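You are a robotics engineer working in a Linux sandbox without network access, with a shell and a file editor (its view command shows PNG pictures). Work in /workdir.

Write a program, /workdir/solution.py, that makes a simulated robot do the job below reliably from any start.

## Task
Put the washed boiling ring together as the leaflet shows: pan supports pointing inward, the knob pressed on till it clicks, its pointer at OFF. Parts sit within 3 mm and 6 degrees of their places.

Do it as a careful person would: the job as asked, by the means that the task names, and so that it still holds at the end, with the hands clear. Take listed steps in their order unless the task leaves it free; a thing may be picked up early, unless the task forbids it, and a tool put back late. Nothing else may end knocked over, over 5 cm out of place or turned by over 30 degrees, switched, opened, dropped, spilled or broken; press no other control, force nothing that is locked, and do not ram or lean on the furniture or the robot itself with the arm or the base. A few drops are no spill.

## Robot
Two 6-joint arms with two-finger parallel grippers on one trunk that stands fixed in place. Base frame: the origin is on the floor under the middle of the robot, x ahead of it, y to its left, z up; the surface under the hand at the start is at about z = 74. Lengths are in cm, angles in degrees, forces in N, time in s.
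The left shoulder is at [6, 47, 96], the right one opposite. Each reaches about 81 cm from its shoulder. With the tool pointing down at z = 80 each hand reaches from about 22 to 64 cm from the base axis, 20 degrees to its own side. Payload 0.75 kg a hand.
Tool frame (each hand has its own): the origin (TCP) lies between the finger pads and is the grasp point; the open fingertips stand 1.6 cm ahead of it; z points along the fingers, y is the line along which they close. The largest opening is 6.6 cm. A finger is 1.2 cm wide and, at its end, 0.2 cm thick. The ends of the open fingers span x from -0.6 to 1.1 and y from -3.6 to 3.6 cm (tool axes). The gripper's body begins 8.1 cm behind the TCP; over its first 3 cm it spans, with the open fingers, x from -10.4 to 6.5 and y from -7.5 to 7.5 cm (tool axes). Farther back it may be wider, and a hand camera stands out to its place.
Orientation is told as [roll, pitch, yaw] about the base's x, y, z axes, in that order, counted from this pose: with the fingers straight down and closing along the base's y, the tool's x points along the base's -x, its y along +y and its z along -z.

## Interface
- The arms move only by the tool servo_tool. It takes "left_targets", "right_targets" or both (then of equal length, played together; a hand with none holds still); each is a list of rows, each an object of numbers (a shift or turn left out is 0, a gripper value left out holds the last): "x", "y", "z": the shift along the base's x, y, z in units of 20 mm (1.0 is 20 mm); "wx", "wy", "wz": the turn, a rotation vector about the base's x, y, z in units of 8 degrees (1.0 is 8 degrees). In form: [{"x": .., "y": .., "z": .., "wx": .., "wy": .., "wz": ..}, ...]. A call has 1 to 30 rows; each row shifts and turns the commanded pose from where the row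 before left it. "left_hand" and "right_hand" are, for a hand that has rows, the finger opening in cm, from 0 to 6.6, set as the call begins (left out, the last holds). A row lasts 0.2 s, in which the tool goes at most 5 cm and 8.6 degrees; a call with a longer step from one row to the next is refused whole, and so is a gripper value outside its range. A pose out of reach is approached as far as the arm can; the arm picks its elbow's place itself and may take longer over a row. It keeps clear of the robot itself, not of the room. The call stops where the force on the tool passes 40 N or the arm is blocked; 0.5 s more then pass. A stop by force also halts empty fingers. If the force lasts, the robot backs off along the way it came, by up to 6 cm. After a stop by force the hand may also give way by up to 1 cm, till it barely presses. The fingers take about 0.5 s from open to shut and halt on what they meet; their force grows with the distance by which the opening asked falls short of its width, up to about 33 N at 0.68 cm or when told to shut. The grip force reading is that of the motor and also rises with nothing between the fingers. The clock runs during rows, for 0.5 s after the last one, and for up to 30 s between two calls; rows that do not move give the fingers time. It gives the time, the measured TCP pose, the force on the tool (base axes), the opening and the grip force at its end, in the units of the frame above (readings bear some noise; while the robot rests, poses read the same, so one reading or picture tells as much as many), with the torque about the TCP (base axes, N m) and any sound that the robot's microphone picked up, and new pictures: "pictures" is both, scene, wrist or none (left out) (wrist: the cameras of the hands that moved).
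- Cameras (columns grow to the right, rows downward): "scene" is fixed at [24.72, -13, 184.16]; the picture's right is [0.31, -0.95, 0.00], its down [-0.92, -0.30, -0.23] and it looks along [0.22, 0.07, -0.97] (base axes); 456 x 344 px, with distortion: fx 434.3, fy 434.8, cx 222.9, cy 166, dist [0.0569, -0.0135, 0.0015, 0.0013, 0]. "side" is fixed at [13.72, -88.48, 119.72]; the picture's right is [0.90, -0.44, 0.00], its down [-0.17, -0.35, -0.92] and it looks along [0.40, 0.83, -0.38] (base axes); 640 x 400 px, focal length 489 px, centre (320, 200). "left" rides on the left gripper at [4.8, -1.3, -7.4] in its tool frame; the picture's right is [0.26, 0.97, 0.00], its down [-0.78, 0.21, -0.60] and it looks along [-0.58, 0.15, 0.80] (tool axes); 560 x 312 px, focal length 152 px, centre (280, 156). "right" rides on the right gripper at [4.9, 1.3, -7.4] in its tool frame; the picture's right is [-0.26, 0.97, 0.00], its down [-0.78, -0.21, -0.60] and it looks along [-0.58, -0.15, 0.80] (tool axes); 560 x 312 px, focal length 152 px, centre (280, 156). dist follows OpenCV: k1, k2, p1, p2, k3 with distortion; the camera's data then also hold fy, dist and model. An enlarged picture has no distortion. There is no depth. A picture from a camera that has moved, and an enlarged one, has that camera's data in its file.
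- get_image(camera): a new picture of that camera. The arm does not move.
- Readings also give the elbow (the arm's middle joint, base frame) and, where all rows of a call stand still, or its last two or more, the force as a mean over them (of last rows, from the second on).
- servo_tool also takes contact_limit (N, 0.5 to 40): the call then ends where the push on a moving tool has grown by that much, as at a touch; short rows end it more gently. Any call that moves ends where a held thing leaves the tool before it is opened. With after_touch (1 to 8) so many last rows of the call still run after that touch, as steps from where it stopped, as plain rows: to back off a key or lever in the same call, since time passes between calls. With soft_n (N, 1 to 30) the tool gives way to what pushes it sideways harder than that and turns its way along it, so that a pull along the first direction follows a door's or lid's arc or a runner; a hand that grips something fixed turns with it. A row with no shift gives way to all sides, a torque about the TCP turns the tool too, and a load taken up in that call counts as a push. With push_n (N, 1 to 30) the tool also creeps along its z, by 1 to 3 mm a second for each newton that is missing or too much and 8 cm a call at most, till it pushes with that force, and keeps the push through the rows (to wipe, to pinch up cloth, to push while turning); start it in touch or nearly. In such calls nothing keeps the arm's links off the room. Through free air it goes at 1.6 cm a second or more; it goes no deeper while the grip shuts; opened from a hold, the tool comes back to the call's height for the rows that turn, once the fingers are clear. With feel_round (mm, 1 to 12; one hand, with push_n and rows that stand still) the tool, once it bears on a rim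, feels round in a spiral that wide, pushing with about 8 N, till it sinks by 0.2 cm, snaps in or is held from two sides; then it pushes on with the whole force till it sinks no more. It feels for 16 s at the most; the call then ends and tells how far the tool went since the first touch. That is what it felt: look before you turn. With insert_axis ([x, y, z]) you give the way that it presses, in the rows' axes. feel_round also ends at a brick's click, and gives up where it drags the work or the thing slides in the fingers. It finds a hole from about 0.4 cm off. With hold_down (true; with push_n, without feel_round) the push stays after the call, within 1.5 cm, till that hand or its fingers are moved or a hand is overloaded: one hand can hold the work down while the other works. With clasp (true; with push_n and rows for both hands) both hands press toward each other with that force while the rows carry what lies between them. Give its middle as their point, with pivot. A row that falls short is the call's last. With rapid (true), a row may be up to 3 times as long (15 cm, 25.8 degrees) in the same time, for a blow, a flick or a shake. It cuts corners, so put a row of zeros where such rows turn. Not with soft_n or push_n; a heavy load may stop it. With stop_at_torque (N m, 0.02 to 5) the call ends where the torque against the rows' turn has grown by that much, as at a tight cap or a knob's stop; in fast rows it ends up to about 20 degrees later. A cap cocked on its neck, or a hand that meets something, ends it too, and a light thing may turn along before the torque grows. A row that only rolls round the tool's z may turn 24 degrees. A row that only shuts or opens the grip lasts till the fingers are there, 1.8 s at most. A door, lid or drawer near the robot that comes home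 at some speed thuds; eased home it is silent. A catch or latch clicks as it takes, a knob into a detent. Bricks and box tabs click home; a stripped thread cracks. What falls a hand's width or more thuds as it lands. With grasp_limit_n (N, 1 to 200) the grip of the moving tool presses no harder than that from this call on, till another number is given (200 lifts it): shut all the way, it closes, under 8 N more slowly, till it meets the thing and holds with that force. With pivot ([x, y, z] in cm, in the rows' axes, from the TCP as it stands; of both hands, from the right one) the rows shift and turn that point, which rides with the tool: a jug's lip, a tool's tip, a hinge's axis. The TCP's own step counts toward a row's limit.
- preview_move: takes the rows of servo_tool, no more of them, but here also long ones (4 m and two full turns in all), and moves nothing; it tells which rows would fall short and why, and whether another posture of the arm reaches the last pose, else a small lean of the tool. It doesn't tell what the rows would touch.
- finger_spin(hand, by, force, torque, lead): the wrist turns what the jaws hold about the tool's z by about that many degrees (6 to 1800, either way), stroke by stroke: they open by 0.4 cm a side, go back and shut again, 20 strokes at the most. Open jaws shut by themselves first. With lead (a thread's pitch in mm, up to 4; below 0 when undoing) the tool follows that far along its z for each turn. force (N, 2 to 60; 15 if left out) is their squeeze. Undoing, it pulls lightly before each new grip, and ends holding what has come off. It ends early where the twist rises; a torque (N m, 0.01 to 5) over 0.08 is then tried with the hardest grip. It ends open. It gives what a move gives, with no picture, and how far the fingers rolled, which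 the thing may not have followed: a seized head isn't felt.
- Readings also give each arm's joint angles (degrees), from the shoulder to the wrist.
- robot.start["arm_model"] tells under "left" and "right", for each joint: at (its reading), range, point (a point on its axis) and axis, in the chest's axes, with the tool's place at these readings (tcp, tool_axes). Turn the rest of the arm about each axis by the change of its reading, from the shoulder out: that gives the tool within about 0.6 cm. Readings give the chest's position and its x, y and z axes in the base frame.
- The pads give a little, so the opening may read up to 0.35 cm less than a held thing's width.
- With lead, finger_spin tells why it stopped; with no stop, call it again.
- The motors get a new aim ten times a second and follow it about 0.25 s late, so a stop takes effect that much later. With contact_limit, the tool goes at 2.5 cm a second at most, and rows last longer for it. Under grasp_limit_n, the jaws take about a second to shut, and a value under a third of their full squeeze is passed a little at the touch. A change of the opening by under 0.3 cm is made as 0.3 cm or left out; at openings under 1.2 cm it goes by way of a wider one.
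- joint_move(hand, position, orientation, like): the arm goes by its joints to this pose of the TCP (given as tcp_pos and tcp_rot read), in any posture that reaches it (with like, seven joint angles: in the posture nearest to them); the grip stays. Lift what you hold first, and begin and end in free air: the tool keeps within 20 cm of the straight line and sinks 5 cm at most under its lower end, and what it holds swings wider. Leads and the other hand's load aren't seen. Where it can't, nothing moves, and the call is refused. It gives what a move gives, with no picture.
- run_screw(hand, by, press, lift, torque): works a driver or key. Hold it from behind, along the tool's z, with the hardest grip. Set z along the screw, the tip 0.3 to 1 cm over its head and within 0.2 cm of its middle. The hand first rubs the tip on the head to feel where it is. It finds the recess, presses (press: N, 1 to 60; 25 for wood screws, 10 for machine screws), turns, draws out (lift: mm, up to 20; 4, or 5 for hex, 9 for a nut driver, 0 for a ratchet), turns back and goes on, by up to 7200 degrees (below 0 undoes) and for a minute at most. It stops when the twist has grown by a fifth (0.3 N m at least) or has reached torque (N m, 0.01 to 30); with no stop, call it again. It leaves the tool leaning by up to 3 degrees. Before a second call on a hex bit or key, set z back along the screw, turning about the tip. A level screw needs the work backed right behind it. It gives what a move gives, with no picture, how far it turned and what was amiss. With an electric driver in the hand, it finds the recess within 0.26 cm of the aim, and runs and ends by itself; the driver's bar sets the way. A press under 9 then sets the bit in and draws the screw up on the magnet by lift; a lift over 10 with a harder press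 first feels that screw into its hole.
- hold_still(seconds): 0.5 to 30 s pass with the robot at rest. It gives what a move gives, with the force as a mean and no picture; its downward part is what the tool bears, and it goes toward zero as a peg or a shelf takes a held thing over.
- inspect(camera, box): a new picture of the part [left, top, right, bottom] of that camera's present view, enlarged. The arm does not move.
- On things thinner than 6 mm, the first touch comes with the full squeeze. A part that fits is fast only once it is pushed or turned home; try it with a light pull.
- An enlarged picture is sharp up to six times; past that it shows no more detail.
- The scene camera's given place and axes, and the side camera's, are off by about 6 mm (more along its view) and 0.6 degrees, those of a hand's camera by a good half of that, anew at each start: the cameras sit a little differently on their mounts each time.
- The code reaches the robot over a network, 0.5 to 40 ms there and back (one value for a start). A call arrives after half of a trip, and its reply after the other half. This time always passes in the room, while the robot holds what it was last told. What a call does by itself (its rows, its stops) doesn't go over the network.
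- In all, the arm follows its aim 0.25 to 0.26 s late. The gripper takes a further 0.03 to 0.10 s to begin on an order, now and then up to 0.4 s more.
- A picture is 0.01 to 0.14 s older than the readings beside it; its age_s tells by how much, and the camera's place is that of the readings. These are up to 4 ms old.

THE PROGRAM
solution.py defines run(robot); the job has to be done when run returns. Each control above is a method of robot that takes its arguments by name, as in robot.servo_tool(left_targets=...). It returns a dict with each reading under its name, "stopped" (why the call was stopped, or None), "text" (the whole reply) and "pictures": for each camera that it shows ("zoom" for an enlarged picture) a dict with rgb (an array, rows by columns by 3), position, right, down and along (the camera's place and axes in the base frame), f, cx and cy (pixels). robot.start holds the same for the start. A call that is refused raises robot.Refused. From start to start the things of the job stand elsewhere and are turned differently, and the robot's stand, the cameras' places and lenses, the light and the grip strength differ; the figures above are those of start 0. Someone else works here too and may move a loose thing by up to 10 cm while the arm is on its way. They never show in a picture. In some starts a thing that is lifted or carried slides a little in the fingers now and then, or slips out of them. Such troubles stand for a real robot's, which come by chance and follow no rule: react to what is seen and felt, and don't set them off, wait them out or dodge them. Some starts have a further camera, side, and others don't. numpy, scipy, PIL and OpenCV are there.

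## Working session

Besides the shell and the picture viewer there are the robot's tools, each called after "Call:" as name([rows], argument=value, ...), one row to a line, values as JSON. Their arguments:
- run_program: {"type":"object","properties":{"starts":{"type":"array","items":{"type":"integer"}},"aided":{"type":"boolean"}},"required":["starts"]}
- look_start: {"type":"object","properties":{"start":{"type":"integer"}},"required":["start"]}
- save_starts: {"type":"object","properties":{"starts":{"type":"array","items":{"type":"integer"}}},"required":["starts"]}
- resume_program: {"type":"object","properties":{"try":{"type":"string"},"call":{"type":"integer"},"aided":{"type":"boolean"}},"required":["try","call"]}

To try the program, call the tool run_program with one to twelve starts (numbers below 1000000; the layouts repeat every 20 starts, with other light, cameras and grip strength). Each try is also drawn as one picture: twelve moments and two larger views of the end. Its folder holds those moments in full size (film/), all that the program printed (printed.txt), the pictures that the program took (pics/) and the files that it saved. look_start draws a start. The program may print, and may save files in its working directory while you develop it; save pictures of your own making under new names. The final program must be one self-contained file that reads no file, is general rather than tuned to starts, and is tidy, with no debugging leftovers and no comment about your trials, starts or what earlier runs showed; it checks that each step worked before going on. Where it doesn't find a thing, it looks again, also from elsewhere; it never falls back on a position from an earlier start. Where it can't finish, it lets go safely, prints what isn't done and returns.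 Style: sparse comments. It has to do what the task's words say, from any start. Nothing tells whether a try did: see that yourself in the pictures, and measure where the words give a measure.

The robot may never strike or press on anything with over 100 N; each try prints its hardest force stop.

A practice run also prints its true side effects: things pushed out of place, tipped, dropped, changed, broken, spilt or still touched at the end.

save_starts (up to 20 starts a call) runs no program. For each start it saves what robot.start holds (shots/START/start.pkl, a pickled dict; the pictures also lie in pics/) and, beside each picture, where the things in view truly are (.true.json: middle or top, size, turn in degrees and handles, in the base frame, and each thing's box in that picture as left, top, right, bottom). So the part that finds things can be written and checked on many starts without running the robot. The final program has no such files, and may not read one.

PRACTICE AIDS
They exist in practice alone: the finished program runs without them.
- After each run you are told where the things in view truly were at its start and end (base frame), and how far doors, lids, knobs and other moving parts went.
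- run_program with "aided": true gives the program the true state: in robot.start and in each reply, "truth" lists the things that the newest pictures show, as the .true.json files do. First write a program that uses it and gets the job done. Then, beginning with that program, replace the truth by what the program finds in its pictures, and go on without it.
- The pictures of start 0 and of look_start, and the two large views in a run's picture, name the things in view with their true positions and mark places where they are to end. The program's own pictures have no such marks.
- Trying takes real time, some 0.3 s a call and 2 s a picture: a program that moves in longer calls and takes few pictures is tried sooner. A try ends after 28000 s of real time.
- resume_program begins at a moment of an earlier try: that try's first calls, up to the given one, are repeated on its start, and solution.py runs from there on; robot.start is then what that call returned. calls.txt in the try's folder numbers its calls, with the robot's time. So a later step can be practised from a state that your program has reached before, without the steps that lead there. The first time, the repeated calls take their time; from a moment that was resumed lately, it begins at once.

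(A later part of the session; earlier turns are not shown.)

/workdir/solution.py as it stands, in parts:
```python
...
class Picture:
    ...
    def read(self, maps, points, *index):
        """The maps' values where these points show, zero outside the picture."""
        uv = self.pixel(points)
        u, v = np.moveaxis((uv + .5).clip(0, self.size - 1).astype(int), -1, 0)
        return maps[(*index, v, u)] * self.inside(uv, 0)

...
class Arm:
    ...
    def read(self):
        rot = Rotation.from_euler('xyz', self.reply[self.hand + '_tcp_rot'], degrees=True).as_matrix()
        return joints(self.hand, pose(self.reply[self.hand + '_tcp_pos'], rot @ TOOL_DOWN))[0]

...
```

```bash
cd /workdir; cat > dev/mk.sh <<'EOF'
#!/bin/bash
# usage: mk.sh [extra files]; builds solution.py from src plus the given dev files
cd /workdir; cat src/*.py | python -c "import sys,re; sys.stdout.write(re.sub(r'\n{4,}', '\n\n\n', sys.stdin.read()))" > solution.py; for f in "$@"; do cat dev/$f >> solution.py; done
EOF
dev/mk.sh; wc -l solution.py; python -c "import ast;ast.parse(open('solution.py').read())"; sed -n 615,1150p solution.py
```

```text
1805 solution.py


class Trouble(Exception):
    """A step didn't work out."""


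class Arm:
    """Moves the fingertips by joint angles, making up for the joints' offsets and for their friction."""

    def __init__(self, robot, hand):
        self.robot, self.hand, self.reply = robot, hand, robot.start
        self.offsets, self.bias = np.zeros(6), SAG.copy()
        self.aim = self.read() + self.bias
        self.mount = inv(self.tips()) @ self.picture().camera
        self.wide, self.heard, self.strength = OPEN, '', STRENGTH
        self.load = self.held = self.source = None

    def read(self):
        rot = Rotation.from_euler('xyz', self.reply[self.hand + '_tcp_rot'], degrees=True).as_matrix()
        return joints(self.hand, pose(self.reply[self.hand + '_tcp_pos'], rot @ TOOL_DOWN))[0]

    def angles(self):
        return self.read() + self.offsets

    def tips(self):
        return forward(self.hand, self.angles())[0] @ TIPS

    def gap(self):
        return self.reply[self.hand + '_finger_gap']

    def empty(self):
        return self.gap() < .04 or self.reply[self.hand + '_grip_force'] < 5

    def weight(self):
        return self.load.kind.weight if self.load else 0

    def burden(self):
        return burden(self.hand, self.tips(), self.weight())

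    def hold(self):
        return self.hand, Grip(inv(self.held), self.gap(), self.wide)

    def slid(self, grip, leeway=1):
        """Whether the load is no longer held by this grip."""
        slide = change(grip.tips, inv(self.held)) / leeway
        return norm(slide[:3]) > .8 or norm(slide[3:]) > 5 * DEG

    def camera(self):
        return self.tips() @ self.mount

    def picture(self):
        return Picture(self.robot.get_image(camera=self.hand)['pictures'][self.hand])

    def look(self, *groups):
        """The hand's view, with an enlargement of each group of points."""
        self.reply = self.robot.hold_still(seconds=.5)
        whole = self.picture()
        pictures = [whole]
        for points in groups:
            uv = whole.pixel(apply(inv(self.camera()), points)).clip(0, whole.size)
            span = whole.size * np.clip(((np.ptp(uv, axis=0) + 24) / whole.size).max(), .25, .62)
            corner = ((uv.min(0) + uv.max(0) - span) / 2).clip(0, whole.size - span)
            frame = [int(a) for a in np.r_[corner, corner + span]]
            pictures.append(Picture(self.robot.inspect(camera=self.hand, box=frame)['pictures']['zoom']))
        return pictures

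    def fingers(self):
        return finger_shapes(self.gap()), inv(self.mount)

    def solve(self, tips):
        return joints(self.hand, tips @ inv(TIPS))[0]

    def send(self, aims, speed=3., gap=None, **options):
        rows = []
        for aim in aims:
            A, B = forward(self.hand, self.aim)[0], forward(self.hand, aim)[0]
            swing = Rotation.from_matrix(B[:3, :3] @ A[:3, :3].T).as_rotvec() / DEG
            step = np.r_[(B - A)[:3, 3] / 2, swing / 8]
            count = int(max(norm(step[:3]) * 2 / speed, norm(step[3:]))) + 1
            rows += [dict(zip(('x', 'y', 'z', 'wx', 'wy', 'wz'), map(float, step / count)))] * count
            self.aim = aim
        if gap is not None:
            options[self.hand + '_hand'] = float(gap)
        for i in range(0, len(rows), 30):
            self.reply = self.robot.servo_tool(**{self.hand + '_targets': rows[i:i + 30]}, **options)
            self.heard += str(self.reply.get('heard', ''))
            if self.reply['stopped']:
                if 'force' in self.reply['stopped'] and self.burden() > self.strength - .8:
                    self.strength -= .3
                self.aim = self.read() + self.bias
                raise Trouble(f"the {self.hand} arm stopped: {self.reply['stopped']}")

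    def follow(self, path, speed=3., gap=None, touching=False):
        """Goes through these joint angles; a joint that turns back first has its play taken up."""
        start = last = self.read()
        aims, slack, way = [], self.aim - start - self.bias, np.zeros(6)
        for goal in np.array(path) - self.offsets:
            if goal[4] < min(5 * DEG, start[4] - DEG) or abs(goal - last)[[3, 5]].max() > 75 * DEG:
                raise Trouble(f'the {self.hand} wrist would flip over')
            moving = abs(goal - last) > np.where(slack * (goal - last) < 0, .03 * DEG + .15 * PLAY, .02 * DEG)
            way = np.where(moving, np.sign(goal - last), way)
            slack = np.where(moving, way * PLAY, slack)
            if not aims:
                aims.append(last + self.bias + slack)
            last = np.where(moving, goal, last)
            aims.append(last + self.bias + slack + droop(last) - droop(start))
        self.send(aims + aims[-1:], speed, gap)
        if not touching:
            now = self.read()
            lag = self.aim - now
            bias = np.where(abs(now - start) > .2 * DEG, lag - way * PLAY, np.clip(self.bias, lag - PLAY, lag + PLAY))
            # A row that falls short leaves the robot's own aim behind this one.
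            self.bias = bias.clip(SAG - 1.5 * DEG, SAG + 1.5 * DEG)
            self.aim = self.aim + self.bias - bias

    def line(self, goal, speed=2., touching=False):
        """Goes straight to the goal, as far as the reach allows."""
        start = self.tips()
        step = change(start, goal)
        count = int(max(norm(step[:3]) / 1.5, norm(step[3:]) / (5 * DEG))) + 1
        self.follow([self.solve(in_reach(self.hand, start @ nudge(step * (i + 1) / count))) for i in range(count)],
                    speed, touching=touching)

    def grip(self, gap):
        self.send([self.aim] * 4, gap=gap)

    def release(self):
        """Opens by stages, so that the load settles without being dragged, and draws back."""
        self.send([self.read() + self.bias])
        for gap in (self.gap() + .35, self.gap() + .9, self.wide):
            self.grip(min(gap, self.wide))
        self.load = None
        self.line(pose(.5 * UP) @ self.tips() @ BACK, .8)

    def shifted(self, aim, shift):
        return joints(self.hand, pose(shift) @ forward(self.hand, aim)[0])[0]

    def feel(self):
        """Feels round for the way in; where the call doesn't end by itself, its push is taken off again."""
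        with suppress(Trouble):
            self.send([self.aim] * 5, push_n=8, feel_round=3, insert_axis=[0, 0, -1])
            at_ease = self.read() + self.bias
            self.aim = self.shifted(at_ease, -1.2 * UP)
            self.send([at_ease])

    def clicked(self):
        return 'snap' in self.heard or 'click' in self.heard

    def push_home(self):
        """Pushes down by small steps, giving way sideways, until it clicks; then takes the push off."""
        start = self.aim
        for _ in range(24):
            force = np.array(self.reply[self.hand + '_force'])
            if self.clicked() or norm(force) > 37:
                break
            self.send([self.shifted(self.aim, [*.01 * force[:2], -.25 if force[2] < 26 else -.12])] * 3)
        self.send([start], .4)

    def trim(self, goal, point):
        """Joint angles that bring this point of the hand to its goal, sparing the joints with much play."""
        q, now = self.angles(), self.tips()
        tool, J = forward(self.hand, q)
        J[:3] += np.cross(J[3:].T, apply(now, point) - tool[:3, 3]).T
        miss = np.r_[apply(goal, point) - apply(now, point), now[:3, :3] @ change(now, goal)[3:]]
        weight = 1 / np.array([.015, .015, .06, .7 * DEG, .7 * DEG, .7 * DEG])
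        A = np.vstack([J * weight[:, None], np.diag(1 / (np.array([1, .15, .3, .4, .6, .6]) * DEG))])
        return q + np.linalg.lstsq(A, np.r_[miss * weight, np.zeros(6)], rcond=None)[0]

    def swing(self, point):
        """How this point of the hand moves for each radian of the shoulder's lifting joint."""
        return np.cross(forward(self.hand, self.angles())[1][3:, 1], apply(self.tips(), point) - shoulder(self.hand))

    def settle(self, goal, point=(0, 0, 0), above=0., within=(.07, .15), tries=10):
        """Brings this point of the hand onto the arc on which the shoulder alone lowers it to its goal."""
        for attempt in range(tries + 1):
            way = self.swing(point)
            height = (apply(self.tips(), point) - apply(goal, point))[2] - above
            aim = pose(way / way[2] * (above + (height if abs(height) < within[1] else 0))) @ goal
            miss = apply(aim, point) - apply(self.tips(), point)
            far = norm(miss) > .5 or norm(change(aim, self.tips())[3:]) > 1.5 * DEG
            if not far and norm(miss) < within[0] * (1 + attempt / 5):
                return True
            if attempt < tries:
                self.follow([self.solve(aim) if far else self.trim(aim, point)], speed=1.)
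        return False

    def dip(self, point, level, beyond=.8):
        """Lowers this point of the hand to a level by the shoulder alone, which keeps it on its course."""
        start, rate = self.angles(), np.eye(6)[1] / self.swing(point)[2]
        step = (level - apply(self.tips(), point)[2]) * rate
        self.follow([start + step * t for t in (.33, .67, 1)], touching=True)
        for _ in range(3):
            short = min(apply(self.tips(), point)[2] - level, beyond, .45)
            if short > .12:
                self.send([self.aim - short * rate] * 2)
                beyond -= short


# ---------------------------------------------------------------- planning

BACK = pose([0, 0, -3.5])
DETOUR = 1.5
STRENGTH = 15.1
TURNS = np.array([pose(yaw=a) for a in range(0, 360, 10)])
Move = namedtuple('Move', 'cost planner hand grip turn end final')

# A support that is out of reach square on is pinched askew; the closing fingers turn it straight.
SKEWS = np.array(box((-20, -10, 0, 10, 20), (0,), range(-45, 46, 15)))
SLANTS = np.array([pose(rot=turn(skew * DEG)) for skew in SKEWS])
SLANT_COST = 2.5 + norm(SKEWS / [10, 1, 15]) ** 2 / 3


class Part:
    """seat: its pose on the body once it is put on; failed: hands and grips with which moving it went wrong;
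    sure: whether it is known to be there; level: whether it rests on table or deck in a known way."""

    def __init__(self, kind, place, sure=True, level=True):
        self.kind, self.pose, self.sure, self.level, self.seat, self.failed = kind, place, sure, level, None, []


STAND = Part(Kind('stand', [], [lump(70, 82.3, half=(17.5, 70))], is_round=False), np.eye(4))


def corners(part, place=None):
    return apply(part.pose if place is None else place, part.kind.points)


def alike(a, b, shift=2., angle=30):
    """Whether two parts are of one kind and lie in about the same way."""
    axes = slice(2 * a.kind.is_round, 3)
    return (a.kind is b.kind and norm(apply(a.pose, a.kind.middle) - apply(b.pose, a.kind.middle)) < shift
            and norm((a.pose - b.pose)[:3, axes].T).max() < angle * DEG)


def placed(parts, shift):
    return [Part(p.kind, shift @ p.pose) for p in parts]


def moved(balls, T):
    centres = balls[:, :3] @ np.swapaxes(T[..., :3, :3], -1, -2) + T[..., None, :3, 3]
    return np.concatenate([centres, balls[:, 3:] + 0 * centres[..., :1]], -1)


def arm_balls(hand, tips, gap):
    """Balls that cover hand and forearm; the first eight lie on the fingers' ends."""
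    q = joints(hand, tips @ inv(TIPS))[0]
    elbow = shoulder(hand) + turn(q[..., :1] * UP) @ turn(q[..., 1:2] * AXES[1]) @ [UPPER_ARM[0], 0, UPPER_ARM[1]]
    balls = moved(hand_balls(gap), tips)
    elbow = np.concatenate([elbow, 4 + 0 * elbow[..., :1]], -1)[..., None, :]
    return np.concatenate([balls, balls[..., -1:, :] + np.c_[[.2, .4, .6]] * (elbow - balls[..., -1:, :])], -2)


def clearance(balls, parts):
    """How near any of the balls (..., n, 4) comes to the parts, 6 cm at most."""
    least = np.full(balls.shape[:-1], 6.)
    for part in parts:
        near = norm(balls[..., :3] - apply(part.pose, part.kind.middle)) - balls[..., 3] < part.kind.radius + 6
        for T, half, radius in part.kind.lumps if near.any() else ():
            p = abs(apply(inv(part.pose @ T), balls[near][:, :3])) - half
            plan = norm(p[:, :2].clip(0)) + p[:, :2].max(1).clip(None, 0) - radius
            p = np.c_[plan, p[:, 2]]
            least[near] = np.minimum(least[near], norm(p.clip(0)) + p.max(1).clip(None, 0) - balls[near][:, 3])
    return least.min(-1)


def gap_between(a, b):
    return min(clearance(moved(a.kind.balls, a.pose), [b]), clearance(moved(b.kind.balls, b.pose), [a]))


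def borne(part, others, table):
    """Whether the part could stay as it is: it leans on other things, or the table bears it under its middle."""
    points = apply(part.pose, edge_points([(part.kind.shapes, ALONE)], 99 * UP, lambda _: .5)[0])
    low = points[:, 2].min()
    feet = (points[points[:, 2] < low + .7] - apply(part.pose, part.kind.middle))[:, :2]
    stands = low < table + .9 and (feet @ np.transpose(circle(0, 0, 1, 24))).max(0).min() > -1
    return low > table - .9 and (stands or clearance(np.pad(points, ((0, 0), (0, 1))), others) < 1)


def burden(hand, tips, weight):
    """The moment on the shoulder in N m; beyond its STRENGTH it can hold the arm, but hardly lift it."""
    q = joints(hand, tips @ inv(TIPS))[0]
    pitches = np.cumsum(q[..., [1, 2, 4]], -1) + [np.arctan2(*UPPER_ARM), 0, 0]
    return np.sin(pitches) @ [8, 5.1, 1.6] + weight * norm(tips[..., :2, 3] - shoulder(hand)[:2]) / 100


def strain(hand, tips, weight):
    """What a pose costs the arm: grows toward the end of its reach, its strength and its wrist's range."""
    q, margin = joints(hand, tips @ inv(TIPS))
    q = q / DEG
    slack = np.stack([(margin - .5) / 1.2, (q[..., 4] - 14) / 6, (118 - q[..., 4]) / 6,
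                      (105 - abs(q[..., 3])) / 15, (168 - abs(q[..., 5])) / 5], -1)
    return (np.where(slack.min(-1) > 0, np.exp(-slack.clip(0)) @ [2, 1, 1, 1, 1], np.inf) + (q[..., 5] / 300) ** 2
            + .5 * np.exp((burden(hand, tips, weight) - STRENGTH) / .3))


def in_reach(hand, tips, spare=.3, weight=0., limit=np.inf):
    """The pose, drawn toward the shoulder till the arm has reach to spare and its burden is under the limit."""
    tips = tips.copy()
    inward = (shoulder(hand) - tips[:3, 3] + 21 * tips[:3, 2]) * [1, 1, 0]
    for _ in range(150):
        if joints(hand, tips @ inv(TIPS))[1] > spare and burden(hand, tips, weight) < limit:
            break
        tips[:3, 3] += .2 * inward / norm(inward)
    return tips


def lookout(tips):
    """The pose, leaning no more than lets the hand's camera see what lies far below the fingers."""
    lean = np.arctan2(-tips[2, 0], -tips[2, 2])
    return tips @ pose(rot=turn([0, max(0, lean - 38 * DEG), 0]))


def viewpoints(point):
    """A hand, and three poses from which its camera looks at the point, their lines of sight not in one plane."""
    found = []
    for hand in SIDE:
        toward = point - shoulder(hand)
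        for lean, sway, roll in box((0, 15, 30, 45), (-20, 0, 20), (-50, 0, 50)):
            tips = (pose(point, yaw=np.arctan2(toward[1], toward[0]) / DEG)
                    @ pose(rot=turn([sway * DEG, -lean * DEG, 0]) @ turn(roll * DEG * UP) @ TOOL_DOWN)
                    @ pose([0, 0, -10]))
            near = in_reach(hand, tips, 2)
            cost = min(strain(hand, near, 0), 9) + norm((near - tips)[:3, 3]) + np.hypot(lean, sway) / 30
            found.append((cost, hand, near, apply(near, (4.4, 0, -8.9)) - point))
    stations = []
    for _ in range(3):
        _, hand, tips, ray = min(found, key=lambda f: f[0] - min(norm(f[3]), 8) / 3)
        found = [(*f[:3], f[3] - ray * (ray @ f[3]) / (ray @ ray + 1e-9)) for f in found if f[1] == hand]
        stations.append(tips)
    return hand, stations


def inboard(points, area):
    """How far inside the area the points lie."""
    return -(points[..., :2] @ area[:, :2].T + area[:, 2]).max(-1)


def over_deck(points, body):
    return (abs(apply(inv(body), points[..., :3])[..., :2] + [3, 0]) < [15, 12]).all((-2, -1))


def cells(points):
    return (2 * (points[..., :2] + 100)).clip(0, 399).astype(np.int32)


def disc(radius):
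    return cv2.getStructuringElement(cv2.MORPH_ELLIPSE, (2 * radius + 1,) * 2)


def relief(parts, table):
    """A height map of the table and the parts, indexed by cells."""
    ground = np.full((400, 400), table, np.float32)
    for points in [apply(part.pose, cloud) for part in parts for cloud in part.kind.clouds]:
        top = cv2.fillConvexPoly(0 * ground, cv2.convexHull(cells(points)), float(points[:, 2].max()))
        ground = np.maximum(ground, top)
    return ground.transpose()


def curves(start, end, draws):
    """For each draw, poses from start to end; it tells how the way bends, and when and which way round it turns."""
    swing = Rotation.from_matrix(end[:3, :3] @ start[:3, :3].T)
    twist = wrap(2 * np.arctan2(*swing.as_quat()[2:]) / DEG) * DEG
    tip = (Rotation.from_rotvec(-twist * UP) * swing).as_rotvec()
    s, way, d = np.linspace(0, 1, 36)[:, None], (end - start)[:3, 3], draws[:, None]
    t, twist = s ** np.exp(d[..., 4:5].clip(-2, 2) / 2), twist - 2 * np.pi * np.sign(twist) * (abs(d[..., 5:]) > .8)
    poses = np.tile(start, (len(draws), len(s), 1, 1))
    poses[..., :3, :3] = turn(t * twist * UP) @ turn(t * tip) @ start[:3, :3]
    poses[..., :3, 3] += s * way
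    poses[..., :2, 3] += s * (1 - s) * ((1 - s) * d[..., :2] + s * d[..., 2:4]) * (15 + norm(way))
    return poses


def low_route(arm, goal, others, body, area):
    """Joint angles that take the load above the goal, as low and as far inboard as may be, in case it slips."""
    kind, start, table = arm.load.kind, arm.tips(), body[2, 3] + TABLE
    ground = relief(others + [STAND], table)
    grounds = np.array([cv2.dilate(ground, disc(2 * radius + 4)) for radius in range(6)])
    filling = np.vstack([kind.balls * [k, k, 1, 1] for k in ((1, .6, .2) if kind.is_round else (1,))])
    rng, best, path = np.random.RandomState(0), np.zeros(6), None
    for count, width in ((400, 1.5), (150, .6), (150, .3)):
        draws = best + rng.randn(count, 6) * np.linspace(0, width, count)[:, None] ** .5
        tips = curves(start @ arm.held, goal @ arm.held, draws) @ inv(arm.held)
        balls = np.concatenate([moved(filling, tips @ arm.held), arm_balls(arm.hand, tips, arm.gap())], -2)
        z, radius = balls[..., 2], balls[..., 3]
        under = grounds[(radius.round().astype(int), *np.moveaxis(cells(balls), -1, 0))]
        height = tips[..., 2, 3] + (under + np.where(radius > 0, radius + 1.5, 2.2) - z).max(-1)
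        height[:, 0], height[:, -1] = height[:, 0].clip(start[2, 3]), height[:, -1].clip(goal[2, 3])
        tips[..., 2, 3] = height = grey_closing(grey_dilation(height, (1, 3)), (1, 7))

        load, (q, margin) = moved(kind.balls, tips @ arm.held), joints(arm.hand, tips @ inv(TIPS))
        fall = load[..., 2].min(-1) - table + TABLE * over_deck(load, body)
        risk = fall ** 1.5 * (1 + 2.5 * np.exp(-inboard(load, area).min(-1) / 4))
        risk += 4 * strain(arm.hand, tips, kind.weight).clip(0, 20)
        turning = abs(np.diff(q, axis=1)).max(-1)
        length = np.maximum(norm(np.diff(tips[..., :3, 3], axis=1)), 10 * turning)
        rise = np.diff(height, prepend=start[2, 3])
        excess = (burden(arm.hand, tips, kind.weight) - arm.strength + .2).clip(0)
        length[:, -1] += height[:, -1] - goal[2, 3]
        cost = (risk * np.c_[rise[:, 0], length] + 600 * excess * rise.clip(0)).sum(1)
        within = (margin > .1) & (q[..., 4] > 8 * DEG) & ((q > LIMITS[0] + 2 * DEG) & (q < LIMITS[1] - 2 * DEG)).all(-1)
        cost[~within.all(1) | (turning.max(1) > 25 * DEG)] = np.inf
        if np.isfinite(cost.min()):
            best, path = draws[cost.argmin()], q[cost.argmin()]
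    return path


def tipped(places):
    """The tilt of these places, unless the part stays so when it is let go."""
    return np.arccos(places[..., 2, 2].clip(-1, 1)) / DEG * (places[..., 2, 2] > 0)


def free_spots(part, others, body, area):
    """Places on the deck, or on the table within the area, where the part may be let go for a while."""
    kind, tilt, rng = part.kind, tilt_of(part.pose), np.random.RandomState(0)
    rests = kind.rests[:1] if tilt < 45 else [T for T in kind.rests if tilt > 165 or tilt_of(T) < 165]
    count = min(400 * len(rests), 5000) if kind.is_round else 5000
    spots = np.array([pose([x, y, body[2, 3]], yaw=a) @ rests[i % len(rests)]
                      for i, (x, y, a) in enumerate(rng.uniform([28, -33, 0], [60, 33, 360], (count, 3)))])
    on_deck, falls = over_deck(moved(kind.balls, spots), body), tipped(spots) > 1
    spots[:, 2, 3] += TABLE * ~on_deck + .5 * falls
    balls = moved(kind.balls, spots)
    inside = inboard(balls, area).min(1) > 1 + 2 * falls
    room = np.minimum(clearance(balls + [0, 0, 1.6, 0], others),
                      clearance(balls, [p for p in others if p.kind is not BODY]))
    return spots[np.where(on_deck, ~falls, inside) & (room > 1.4 + falls)][:25 * len(rests) if kind.is_round else 1500]


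class Planner:
    """Works out by which hands, grips and stops on the way a part gets to one of the seats."""

    def __init__(self, part, seats, parts, body, area):
        self.part, self.kind, self.seats, self.body, self.area = part, part.kind, np.array(seats), body, area
        self.others = [p for p in parts if p is not part]
        self.holds = [(hand, grip) for hand in SIDE
                      for grip in part.kind.grips + part.kind.steep * int(tilt_of(part.pose) > 55)]
        self.turns = TURNS if part.kind.is_round else TURNS[:1]
        self.extra = np.array([grip.cost + sum(h == hand and norm(change(g.tips, grip.tips)[3:]) < 20 * DEG
                                               for h, g in part.failed) for hand, grip in self.holds])

    def handling(self, hand, grip, places, bottom, seating):
        """What it costs to take or leave the part at each of these places with this hand and grip."""
        tips, table = pose(.35 * (seating and self.kind.ledge) * UP) @ places @ grip.tips, self.body[2, 3] + TABLE
        rise = self.kind.entry - self.kind.seat + 1.5 if seating else 3
        balls = hand_balls(grip.gap)
        low = tips[:, 2, 3:] + tips[:, 2, :3] @ balls[:, :3].T - balls[:, 3]
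        good = np.flatnonzero((low[:, :8].min(1) > bottom) & (low[:, 8:].min(1) > table - .2) & (tips[:, 2, 2] < 0))
        cost = np.full(len(places), np.inf)
        if len(good):
            stages = np.stack([tips[good], tips[good] @ BACK, pose(rise * UP) @ tips[good]])
            cost[good] = (strain(hand, stages.reshape(-1, 4, 4), self.kind.weight).reshape(3, -1).max(0)
                          + (np.arccos(-tips[good, 2, 2].clip(-1)) / (50 * DEG)) ** 3)
            stages, good = stages[:, np.isfinite(cost[good])], good[np.isfinite(cost[good])]
        if len(good):
            balls = arm_balls(hand, stages.reshape(-1, 4, 4), grip.gap)
            ends, rest = balls[:, :8], balls[:, 8:]
            room = np.min([clearance(rest, self.others + [STAND]), (rest @ [0, 0, 1, -1]).min(1) - table + .5,
                           clearance(ends, [p for p in self.others if p.seat is None]) + .2], 0).reshape(3, -1).min(0)
            cost[good] += np.where(room > .3, 2.5 * np.exp(-(room.clip(0) - .3) / .6), np.inf)
            if not seating:
                cost[good] += 4 * (clearance(ends, self.others).reshape(3, -1).min(0) < .1)
        return cost

    def costs(self, holds, places, seating=False):
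        """By hold, place and turn of the part about its own axis."""
        turned = (places[:, None] @ self.turns).reshape(-1, 4, 4)
        bottom = moved(self.kind.balls, turned)[..., 2].min(1)
        cost = [self.handling(*hold, turned, bottom, seating) for hold in holds]
        return np.reshape(cost, (len(holds), len(places), len(self.turns)))

    @cached_property
    def relays(self):
        """Spots for a stop on the way, what each hold costs there, and what it costs to go on from each."""
        spots = free_spots(self.part, self.others, self.body, self.area)
        stays = self.costs(self.holds, spots)
        stays += 1.5 * np.exp(-inboard(spots[:, :3, 3], self.area) / 6)[:, None]
        stay, tilt = stays.min(2), tipped(spots)
        onward = direct = self.costs(self.holds, self.seats, True).min((1, 2))
        for _ in range(2):
            worth = np.where(tilt > 1, 5 + (tilt / 25) ** 2, (stay + (self.extra + onward)[:, None]).min(0) + DETOUR)
            onward = np.minimum(direct, (stay + worth).min(1, initial=np.inf))
        return spots, stays, worth

    @cached_property
    def takes(self):
        """For each hold: what it costs to take the part, and the turn of the part that the hand aims at."""
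        found, bottom = [], corners(self.part)[:, 2].min()
        for (hand, grip), extra in zip(self.holds, self.extra):
            cost, turns = self.handling(hand, grip, self.part.pose @ self.turns, bottom, False), self.turns
            if np.isinf(cost.min()) and self.kind is SUPPORT and grip.width < 1 and tilt_of(self.part.pose) < 10:
                turns = pose(grip.tips[:3, 3]) @ SLANTS @ pose(-grip.tips[:3, 3])
                wide = Grip(grip.tips, grip.width, OPEN)
                cost = self.handling(hand, wide, self.part.pose @ turns, bottom, False) + SLANT_COST
            found.append((cost.min() + extra, turns[cost.argmin()]))
        return found

    def refuge(self, hold, home):
        """Where the part is best laid down from this hold: at home, else on a free spot not far off."""
        places = np.vstack([[home], free_spots(self.part, self.others, self.body, self.area)[:300]])
        far = norm((places - home)[:, :3, 3])
        cost = self.costs([hold], places)[0] + (DETOUR * (far > 0) + far / 20 + tipped(places) / 10)[:, None]
        j, k = np.unravel_index(cost.argmin(), cost.shape)
        return places[j] @ self.turns[k]

    def move(self, relay, hold=None):
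        """The best next move: with any hand and grip, or on with the hold that the part is in."""
        holds, takes = ([hold], [(0, ALONE)]) if hold else (self.holds, self.takes)
        places, puts = self.seats, self.costs(holds, self.seats, True)
        if relay:
            spots, stays, worth = self.relays
            stays = self.costs(holds, spots) if hold else stays
            places, puts = np.vstack([places, spots]), np.hstack([puts, stays + worth[:, None]])
        total = np.array([cost for cost, _ in takes])[:, None, None] + puts
        i, j, k = np.unravel_index(total.argmin(), total.shape)
        return Move(total.min(), self, *holds[i], takes[i][1], places[j] @ self.turns[k], j < len(self.seats))


def best_move(planners, hold=None):
    """The cheapest move of any of these parts; stops on the way are weighed only where the direct way is dear."""
    for relay in (False, True):
        move = min((planner.move(relay, hold) for planner in planners), key=lambda m: m.cost)
        if move.cost < (np.inf if relay else DETOUR + .5):
            return move
    raise Trouble(f'no grip brings the {planners[0].kind.name} to its seat')


# ---------------------------------------------------------------- the view from above

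AREA = np.array([[20., -62.], [86., 66.]])
SCALE = 8.


def overhead(robot, name, table, camera=None):
    """What a camera would show if it looked straight down, pieced together from enlargements."""
    whole = Picture(robot.get_image(camera=name)['pictures'][name])
    camera = whole.camera if camera is None else camera
    eye = camera[:3, 3]
```

```bash
cd /workdir; sed -n 1150,1500p solution.py
```

```text
    eye = camera[:3, 3]
    size = ((AREA[1] - AREA[0])[::-1] * SCALE).astype(int)
    centre = (AREA[1] - eye[:2])[::-1] * SCALE
    u, v = np.meshgrid(np.arange(size[0]) + .5, np.arange(size[1]) + .5)
    ground = np.dstack([AREA[1, 0] - v / SCALE, AREA[1, 1] - u / SCALE, table + 0 * u])

    def warped(picture):
        uv = picture.pixel(apply(inv(camera), ground)).astype(np.float32)
        rgb = cv2.remap(picture.rgb, uv, None, cv2.INTER_CUBIC, borderMode=cv2.BORDER_REPLICATE)
        return rgb.astype(np.float32), np.minimum(uv, picture.size - 1 - uv).min(2).clip(0, 25), uv

    coarse, shown, uv = warped(whole)
    low, high = uv[shown > 0].min(0), uv[shown > 0].max(0)
    span = whole.size * min(whole.f / (eye[2] - table) / SCALE, .6)
    corners = [np.linspace(a, max(a, b - s), int((b - a - s) / (.88 * s)) + 2) for a, b, s in zip(low, high, span)]
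    total, weights = coarse * 1e-3, np.full(shown.shape, 1e-3)
    for corner in np.stack(np.meshgrid(*corners), -1).reshape(-1, 2):
        if ((uv > corner + .06 * span) & (uv < corner + .94 * span)).all(2).sum() > 500:
            frame = [int(a) for a in np.r_[corner, np.minimum(corner + span, whole.size)].round()]
            tile, weight, _ = warped(Picture(robot.inspect(camera=name, box=frame)['pictures']['zoom']))
            fair = (weight > 0) & (shown > 0) & (tile.max(2) < 245) & (coarse.max(2) < 245)
            total += tile * coarse[fair].mean(0) / tile[fair].mean(0) * weight[..., None]
            weights += weight
    return Picture(dict(rgb=(total / weights[..., None]).clip(0, 255).astype(np.uint8), position=eye,
                        right=[0, -1, 0], down=[-1, 0, 0], along=-UP, f=SCALE * (eye[2] - table),
                        cx=centre[0], cy=centre[1]))


class Survey:
    """Finds things in the view from above."""

    def __init__(self, view):
        self.view, self.eye = view, inv(view.camera)
        rgb = cv2.GaussianBlur(view.rgb.astype(np.float32), (0, 0), 1) + 4
        r, g, b = (rgb / np.median(rgb[np.ptp(rgb, axis=2) < .25 * rgb.max(2)], 0)).transpose(2, 0, 1)
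        warm, red = (((r - b) / r - .25) / .15).clip(0, 1), ((.62 - g / r) / .1).clip(0, 1)
        self.floor = cv2.morphologyEx((cv2.blur(warm, (15, 15)) > .5).astype(np.uint8), cv2.MORPH_OPEN,
                                      np.ones((45, 45), np.uint8))
        top = np.where((self.floor == 0) & (g > .55), g, 1)
        local = cv2.medianBlur((top[::8, ::8] * 100).clip(1, 255).astype(np.uint8), 31)
        dark = ((.85 - g * 100 / cv2.resize(local, g.shape[::-1])) / .2).clip(0, 1)
        self.colours = {'dark': dark * (1 - warm), 'grey': (1 - dark) * (1 - warm),
                        'brass': warm * (1 - red), 'red': warm * red}

    def correct(self, fix):
        self.view.camera = fix @ self.view.camera
        self.eye = inv(self.view.camera)

    def tint(self, kind, points):
        return self.view.read(self.colours[kind.colour], points).mean(-1) if kind.colour else 0

    def outline(self, points):
        mask = np.zeros(self.floor.shape, np.uint8)
        cv2.fillConvexPoly(mask, cv2.convexHull(self.view.pixel(apply(self.eye, points)).astype(np.int32)), 1)
        return mask

    def candidates(self, kind, rests, level, free, count, block=16, coarse=1):
        """The best places on a grid for a thing that rests in one of these ways on the free part of a level."""
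        steps = np.arange(-block / 2, block / 2, .1 + .4 * coarse)
        grid = np.stack(np.meshgrid(steps, steps, 0), -1).reshape(-1, 3)
        found = []
        for middle in box(*(np.arange(a, b - 4, block) + block / 2 for a, b in AREA.T), (level,)):
            shifts = grid[self.view.read(free, apply(self.eye, grid + middle)) > 0]
            for rest in rests if len(shifts) else ():
                T, offset = self.eye @ pose(middle) @ rest, (shifts @ self.eye[:3, :3].T)[:, None]
                for _, points, normals in samples([self.view], [(kind.shapes, ALONE)], T, [], kind.radius + 2):
                    score = self.view.nearness(apply(T, points) + offset, normals, coarse).mean(1)
                    score += .25 * self.tint(kind, apply(T, kind.core) + offset)
                    found += [(score[i], pose(shifts[i] + middle) @ rest) for i in np.argsort(-score)[:12]]
        chosen = []
        for _, T in sorted(found, key=lambda f: -f[0])[:1500]:
            if len(chosen) < count and all(norm(change(C, T) * [1, 1, 1, 3, 3, 3]) > 2 for C in chosen):
                chosen.append(T)
        return chosen

    def fit(self, kind, guess, cov, beside):
        """A score and the refined place."""
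        screens = [(p.kind.shapes, self.eye @ p.pose) for p in beside]
        fit = Fit([self.view], [(kind.shapes, ALONE)], self.eye @ guess, kind.doubt(guess, cov), screens, tries=0)
        place = self.view.camera @ fit.pose
        score = fit.match * min(1, fit.count / 40) + .5 * self.tint(kind, apply(fit.pose, kind.core))
        if kind.colour not in (None, 'grey'):
            shape = self.outline(apply(place, kind.points))
            halo = cv2.dilate(shape, np.ones((25, 25), np.uint8)) > cv2.dilate(shape, np.ones((11, 11), np.uint8))
            score -= .6 * self.colours[kind.colour][halo].sum() / (halo.sum() + 1)
        return score, place

    def body(self, table, fitted):
        """The body's place; fitted are the parts that sit on it."""
        rests = [pose(yaw=a) for a in range(-60, 61, 4)]
        score, place = max((self.fit(BODY, T, spread([.7, .7, 1], .6, 3), placed(fitted, T))
                            for T in self.candidates(BODY, rests, table - TABLE, 1 - self.floor, 4, 64, 2)),
                           key=lambda f: f[0])
        return place if score > .5 else None

    def standing(self, kind, body, level, known, count):
        """Scores and places for a part that stands upright at the level of the table or of the deck."""
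        deck = self.outline(apply(body, box((-18.9, 13), (-13, 13), (0,))))
        free = self.floor < 1 - deck if level == TABLE else deck
        rests = [pose(yaw=a) @ pose(-kind.middle * [1, 1, 0]) for a in range(0, 360, 360 if kind.is_round else 15)]
        return [self.fit(kind, T, spread([.4, .4, .15], .5, 6), known)
                for T in self.candidates(kind, rests, body[2, 3] + level, free, count)]

    def parts(self, wanted, body):
        """Gives the best fitting places on the table to the wanted kinds, none of them overlapping another."""
        found = [(score, Part(kind, place)) for kind in dict.fromkeys(wanted)
                 for score, place in self.standing(kind, body.pose, TABLE, [body], 3 + 4 * wanted.count(kind))]
        parts = []
        for score, part in sorted(found, key=lambda f: -f[0]):
            if (score > part.kind.least_score and sum(p.kind is part.kind for p in parts) < wanted.count(part.kind)
                    and all(gap_between(part, other) > -.4 for other in parts + [body])):
                parts.append(part)
        return parts

    def confirms(self, part, known):
        score, place = self.fit(part.kind, part.pose, spread([.3, .3, .15], .5, 3), [p for p in known if p is not part])
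        return score > part.kind.least_score - .15 and alike(part, Part(part.kind, place), .7, 6)

    def misses(self, part, known):
        """Whether the part's colour is lacking where the other things would let it show."""
        others = [p for p in known if p is not part]
        place = self.fit(part.kind, part.pose, spread([.3, .3, .15], .5, 3), others)[1]
        core = apply(self.eye @ place, part.kind.core)
        shown = ~hidden([(p.kind.shapes, self.eye @ p.pose) for p in others], core, np.zeros(3))
        return shown.mean() > .5 and self.tint(part.kind, core[shown]) < .6

    def anyhow(self, kind, known, limit):
        """Scores and poses, the best first, for a part that may lie in any way on the table or on known things."""
        rest, body = copy.copy(self), known[0].pose
        rest.view = self.view.without([(p.kind.shapes, self.eye @ p.pose) for p in known], [])
        table = body[2, 3] + TABLE
        free = self.outline(box((AREA[0, 0], limit), AREA[:, 1], (table,))) > self.floor
        if not kind.is_round:
            free &= cv2.dilate(self.colours[kind.colour], disc(3)) > .5
        found = [guess for level in (TABLE, 0) for guess in rest.standing(kind, body, level, known, 6)]
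        ground = cv2.erode(relief(known, table), disc(1))
        for T in rest.candidates(kind, kind.tumbles(), table + 6, free, 60, 32):
            ray = self.view.camera[:3, 3] - apply(T, kind.middle)
            shifts = np.arange(-6, 14, .25)[:, None] * ray / ray[2]
            points = apply(T, edge_points([(kind.shapes, ALONE)], 99 * UP, lambda _: .7)[0]) + shifts[:, None]
            clear = (points[..., 2] > ground[tuple(np.moveaxis(cells(points), -1, 0))]).all(1)
            found.append(rest.fit(kind, pose(shifts[clear.argmax()]) @ T, spread([.4, .4, .5], 6), known))
        return [(score, T) for score, T in sorted(found, key=lambda f: -f[0]) if apply(T, kind.middle)[0] < limit]


# ---------------------------------------------------------------- the job

ORDER = STACK + [SUPPORT] * 4 + [KNOB]
GUIDES = {LARGE: HEAD, SMALL: HEAD, CAP: SMALL}
TOP = 74.
OFFSET_SPREAD = np.array([1.2, .5, .5, 3, 2, 3]) * DEG
BODY_SPREAD = np.array([1.5, 1.5, .3, DEG])
DRIFT = np.r_[[.05 * DEG] * 6, .02, .02, .005, .05 * DEG]


def lacking(parts):
    """The kinds of the parts that aren't among these, in the leaflet's order."""
    kinds = [p.kind for p in parts]
    return [kind for i, kind in enumerate(ORDER) if ORDER[:i].count(kind) >= kinds.count(kind)]


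class Job:
    """Keeps track of the parts, and of how far the arms' readings and the body's place may be off."""

    def __init__(self, robot):
        self.robot = robot
        self.arms = {hand: Arm(robot, hand) for hand in SIDE}
        self.cov = np.diag(np.r_[OFFSET_SPREAD, OFFSET_SPREAD, BODY_SPREAD] ** 2)
        self.body = self.body_in_scene = self.area = self.limit = None
        self.parts, self.calibrated = [], set()

    def table(self):
        return self.body.pose[2, 3] + TABLE if self.body else TOP

    def seated(self):
        return [p for p in self.parts if p.seat is not None]

    def undone(self):
        return lacking(self.seated())

    def missing(self):
        return lacking([p for p in self.parts if p.sure])

    def shift_body(self, place):
        self.body.pose = place
        for part in self.seated():
            part.pose = place @ part.seat

    # ---- seeing

    def screens(self, arm, without):
        """All else that may stand in the hand camera's way."""
        eye = inv(arm.camera())
        things = [(p.kind.shapes, inv(arm.mount) @ arm.held if p is arm.load else eye @ p.pose)
                  for p in self.parts if p.sure and p not in without]
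        return [arm.fingers()] + [(shapes, T) for shapes, T in things if norm(T[:3, 3]) < 45]

    def observe(self, arm, pictures, group, place, doubts):
        """Fits things whose place has these doubts; what is seen also corrects the offsets and the body's place."""
        index, on_body = np.r_[np.arange(6) + 6 * (arm.hand == 'right'), 12:16], group[0] is self.body

        def predict(d):
            camera = forward(arm.hand, arm.angles() + d[:6])[0] @ TIPS @ arm.mount
            return inv(camera) @ (place @ pose(d[6:9], yaw=d[9] / DEG) if on_body else pose(d[8] * UP) @ place)

        guess, H = predict(np.zeros(10)), np.zeros((6, 16))
        H[:, index] = np.transpose([change(guess, predict(d)) / 1e-4 for d in np.eye(10) * 1e-4])
        self.cov[index, index] += DRIFT ** 2
        cov = H @ self.cov @ H.T + carried(spread(.1, .25), inv(arm.tips()) @ place)
        fit = best_fit(pictures, [(p.kind.shapes, p.seat if on_body else ALONE) for p in group], guess,
                       [cov + doubt for doubt in doubts], self.screens(arm, group))
        if fit.match < (.4 if on_body and fit.count > 300 else .5) or fit.count < 20:
            raise Trouble(f'the {group[0].kind.name} is not where it was')
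        gain = self.cov @ H.T @ fit.prior
        d = gain @ change(guess, fit.pose)
        self.cov -= gain @ (np.linalg.inv(fit.prior) - fit.cov) @ gain.T
        for i, each in enumerate(self.arms.values()):
            each.offsets = each.offsets + d[6 * i:6 * i + 6]
        for part in self.parts[1:]:
            part.pose = pose(d[14] * UP) @ part.pose
        self.shift_body(self.body.pose @ pose(d[12:15], yaw=d[15] / DEG))
        return arm.camera() @ fit.pose

    def see_body(self, arm, pictures):
        return self.observe(arm, pictures, self.seated(), self.body.pose, [0])

    def see_part(self, arm, part, doubt):
        pictures = arm.look(corners(part))
        doubts = [part.kind.doubt(part.pose, cov) for cov in (doubt, spread([1.5, 1.5, .3], 3, 15))]
        part.pose = self.observe(arm, pictures, [part], part.pose, doubts)
        part.level &= tilt_of(part.pose) < 5

    def apart(self, arm, pictures, body, front):
        """The pictures without the edges of the body and what sits on it, unless the front thing hides them."""
        behind = [(p.kind.shapes, inv(arm.camera()) @ body @ p.seat) for p in self.seated()]
        return [p.without(behind, [arm.fingers(), front]) for p in pictures]

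    def see_load(self, arm, pictures, body=None, fresh=False):
        """Finds the load in the hand; unless it is freshly taken, only a clearly better fit counts as a slide."""
        kind, guess = arm.load.kind, inv(arm.mount) @ arm.held
        if body is not None:
            pictures = self.apart(arm, pictures, body, (kind.shapes, guess))
        covs = [carried(spread([shift, shift / 3, shift], [tilt / 3, tilt], tilt / 3), pose([0, 0, .5]) @ arm.held)
                for shift, tilt in ((.15, 2) if fresh else (.04, .4), (.4, 6))]
        fit = best_fit(pictures, [(kind.shapes, ALONE)], guess, covs, [arm.fingers()], 2 * fresh)
        if fit.match < .45 or fit.count < 15:
            raise Trouble(f'the {kind.name} is not in the hand as it was')
        held = arm.mount @ fit.pose
        arm.held = held @ pose(yaw=-yaw_of(inv(arm.held) @ held) if kind.is_round else 0)

    def sight(self, arm, seat):
        """Looks at body and load; gives the seat's place."""
        pictures = arm.look(np.vstack([corners(arm.load, T) for T in (arm.tips() @ arm.held, self.body.pose @ seat)]))
        body = self.see_body(arm, pictures)
        self.see_load(arm, pictures, body)
        return body @ seat

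    def check(self, arm, part, seat):
        """Looks whether a part that was let go at this seat sits in it."""
        kind, part.pose = part.kind, self.body.pose @ seat
        pictures = arm.look(corners(part))
        body = self.see_body(arm, pictures)
        guess = inv(arm.camera()) @ body @ seat
        covs = [kind.doubt(seat, cov) for cov in (spread(.12, 1, 2), spread([.6, .6, .6], 6, 8))]
        fit = best_fit(self.apart(arm, pictures, body, (kind.shapes, guess)), [(kind.shapes, ALONE)], guess, covs,
                       self.screens(arm, [part]))
        if fit.match < .45:
            raise Trouble(f'the {kind.name} is not where it was put')
        miss = change(guess, fit.pose)
        part.pose = self.body.pose @ seat @ nudge(miss)
        foot = apply(nudge(miss), kind.points[kind.points[:, 2] == 0])
        if norm(miss[:2]) < .5 and abs(foot[:, 2]).max() < .5 and norm(miss[3:]) < 7 * DEG:
            part.seat = seat @ pose([*miss[:2] * kind.is_round, 0])
        else:
            raise Trouble(f'the {kind.name} does not sit in its seat')

    def calibrate(self, arm):
        """Looks at the body from three sides, and finds the fingertips in these pictures."""
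        toward = self.body.pose[:3, 3] - shoulder(arm.hand)
        bearing, views, found = np.arctan2(toward[1], toward[0]) / DEG, [], []
        fingers = inv(arm.mount)
        for swing, lean, roll, back in ((0, 10, 0, 12), (25, 30, 40, 8), (-25, 25, -40, 6)):
            T = (pose(self.body.pose[:3, 3] + 13 * UP, yaw=bearing + swing)
                 @ pose([-back, 0, 0], turn([0, -lean * DEG, 0]) @ turn(UP * roll * DEG) @ TOOL_DOWN))
            self.travel(arm, in_reach(arm.hand, T, 2), OPEN)
            pictures = arm.look(apply(arm.tips(), box((-1, 1), (-4, 4), (-3, 0))))
            views.append((arm.reply, pictures))
            found.append(change(fingers, Fit(pictures, [(finger_shapes(OPEN), ALONE)], fingers,
                                             carried(spread([.25, .25, .45], .3), fingers)).pose))
        arm.mount = inv(fingers @ nudge(np.median(found, 0)))
        try:
            for arm.reply, pictures in views:
                self.see_body(arm, pictures)
        finally:
            arm.reply = views[-1][0]
        self.calibrated.add(arm)
        self.park(arm)

    def views(self):
        """Views from above: by the fixed camera, then by the hands' cameras."""
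        for arm in self.arms.values():
            self.park(arm)
        yield Survey(overhead(self.robot, 'scene', TOP)), True
        for hand in SIDE:
            for x, y in ((34, 26), (46, 34), (36, 0)):
                arm = self.take_turn(hand)
                self.travel(arm, pose([x, y * SIDE[hand], self.table() + 24], TOOL_DOWN), OPEN)
                arm.reply = self.robot.hold_still(seconds=.5)
                yield Survey(overhead(self.robot, hand, self.table(), arm.camera())), False

    def find_body(self, survey, fixed):
        """Takes the body's place from a view, and brings the fixed camera's view in line with the hands' cameras."""
        place = survey.body(TOP, self.seated()[1:])
        if place is not None and self.body is None:
            self.body = Part(BODY, pose([*place[:2, 3], TOP - TABLE], yaw=yaw_of(place)))
            self.body.seat, self.parts = ALONE, [self.body]
        if place is not None and fixed:
            shift = ALONE if self.body_in_scene is None else inv(self.body_in_scene) @ place
            if self.body_in_scene is None or norm(shift[:2, 3]) > .8 or abs(yaw_of(shift)) > 2:
                self.shift_body(self.body.pose @ pose([*shift[:2, 3], 0], yaw=yaw_of(shift)))
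                self.cov[12:, 12:] += np.diag(np.array([.5, .5, 0, DEG]) ** 2)
                self.body_in_scene = place
        for arm in self.arms.values():
            if self.body and arm not in self.calibrated:
                self.calibrate(arm)
        if fixed and self.body_in_scene is not None:
            survey.correct(self.body.pose @ inv(self.body_in_scene))

    def examine(self, kind, guesses):
        """Looks at a place from three sides; the part is taken as found if one of the guessed poses is borne out."""
        hand, stations = viewpoints(apply(guesses[0], kind.middle))
        arm, views = self.take_turn(hand), []
        self.parts.append(Part(kind, guesses[0], sure=False))
        for tips in stations:
            self.travel(arm, tips, OPEN)
            pictures = arm.look(np.vstack([apply(T, kind.points) for T in guesses]))
            with suppress(Trouble):
                body = self.see_body(arm, pictures)
                pictures = self.apart(arm, pictures, body, (kind.shapes, inv(arm.camera()) @ guesses[0]))
            views.append((pictures, arm.camera(), self.screens(arm, [])))
        results = [(evidence, Part(kind, T, level=False)) for evidence, match, T in
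                   (cross_check(kind, guess, views) for guess in guesses) if match > .55 and evidence > 30]
        results = [r for r in results if not any(p.sure and alike(r[1], p, 1.5, 20) for p in self.parts)]
        props = [p for p in self.parts if p.sure or p.kind is not kind]
        results = [(evidence, part) for evidence, part in results
                   if evidence > .8 * max(r[0] for r in results) and borne(part, props, self.table())]
        if not results:
            return False
        part = max(results, key=lambda r: r[0])[1]
        part.failed = [hold for p in self.parts if alike(p, part) for hold in p.failed]
        self.parts.append(part)
```

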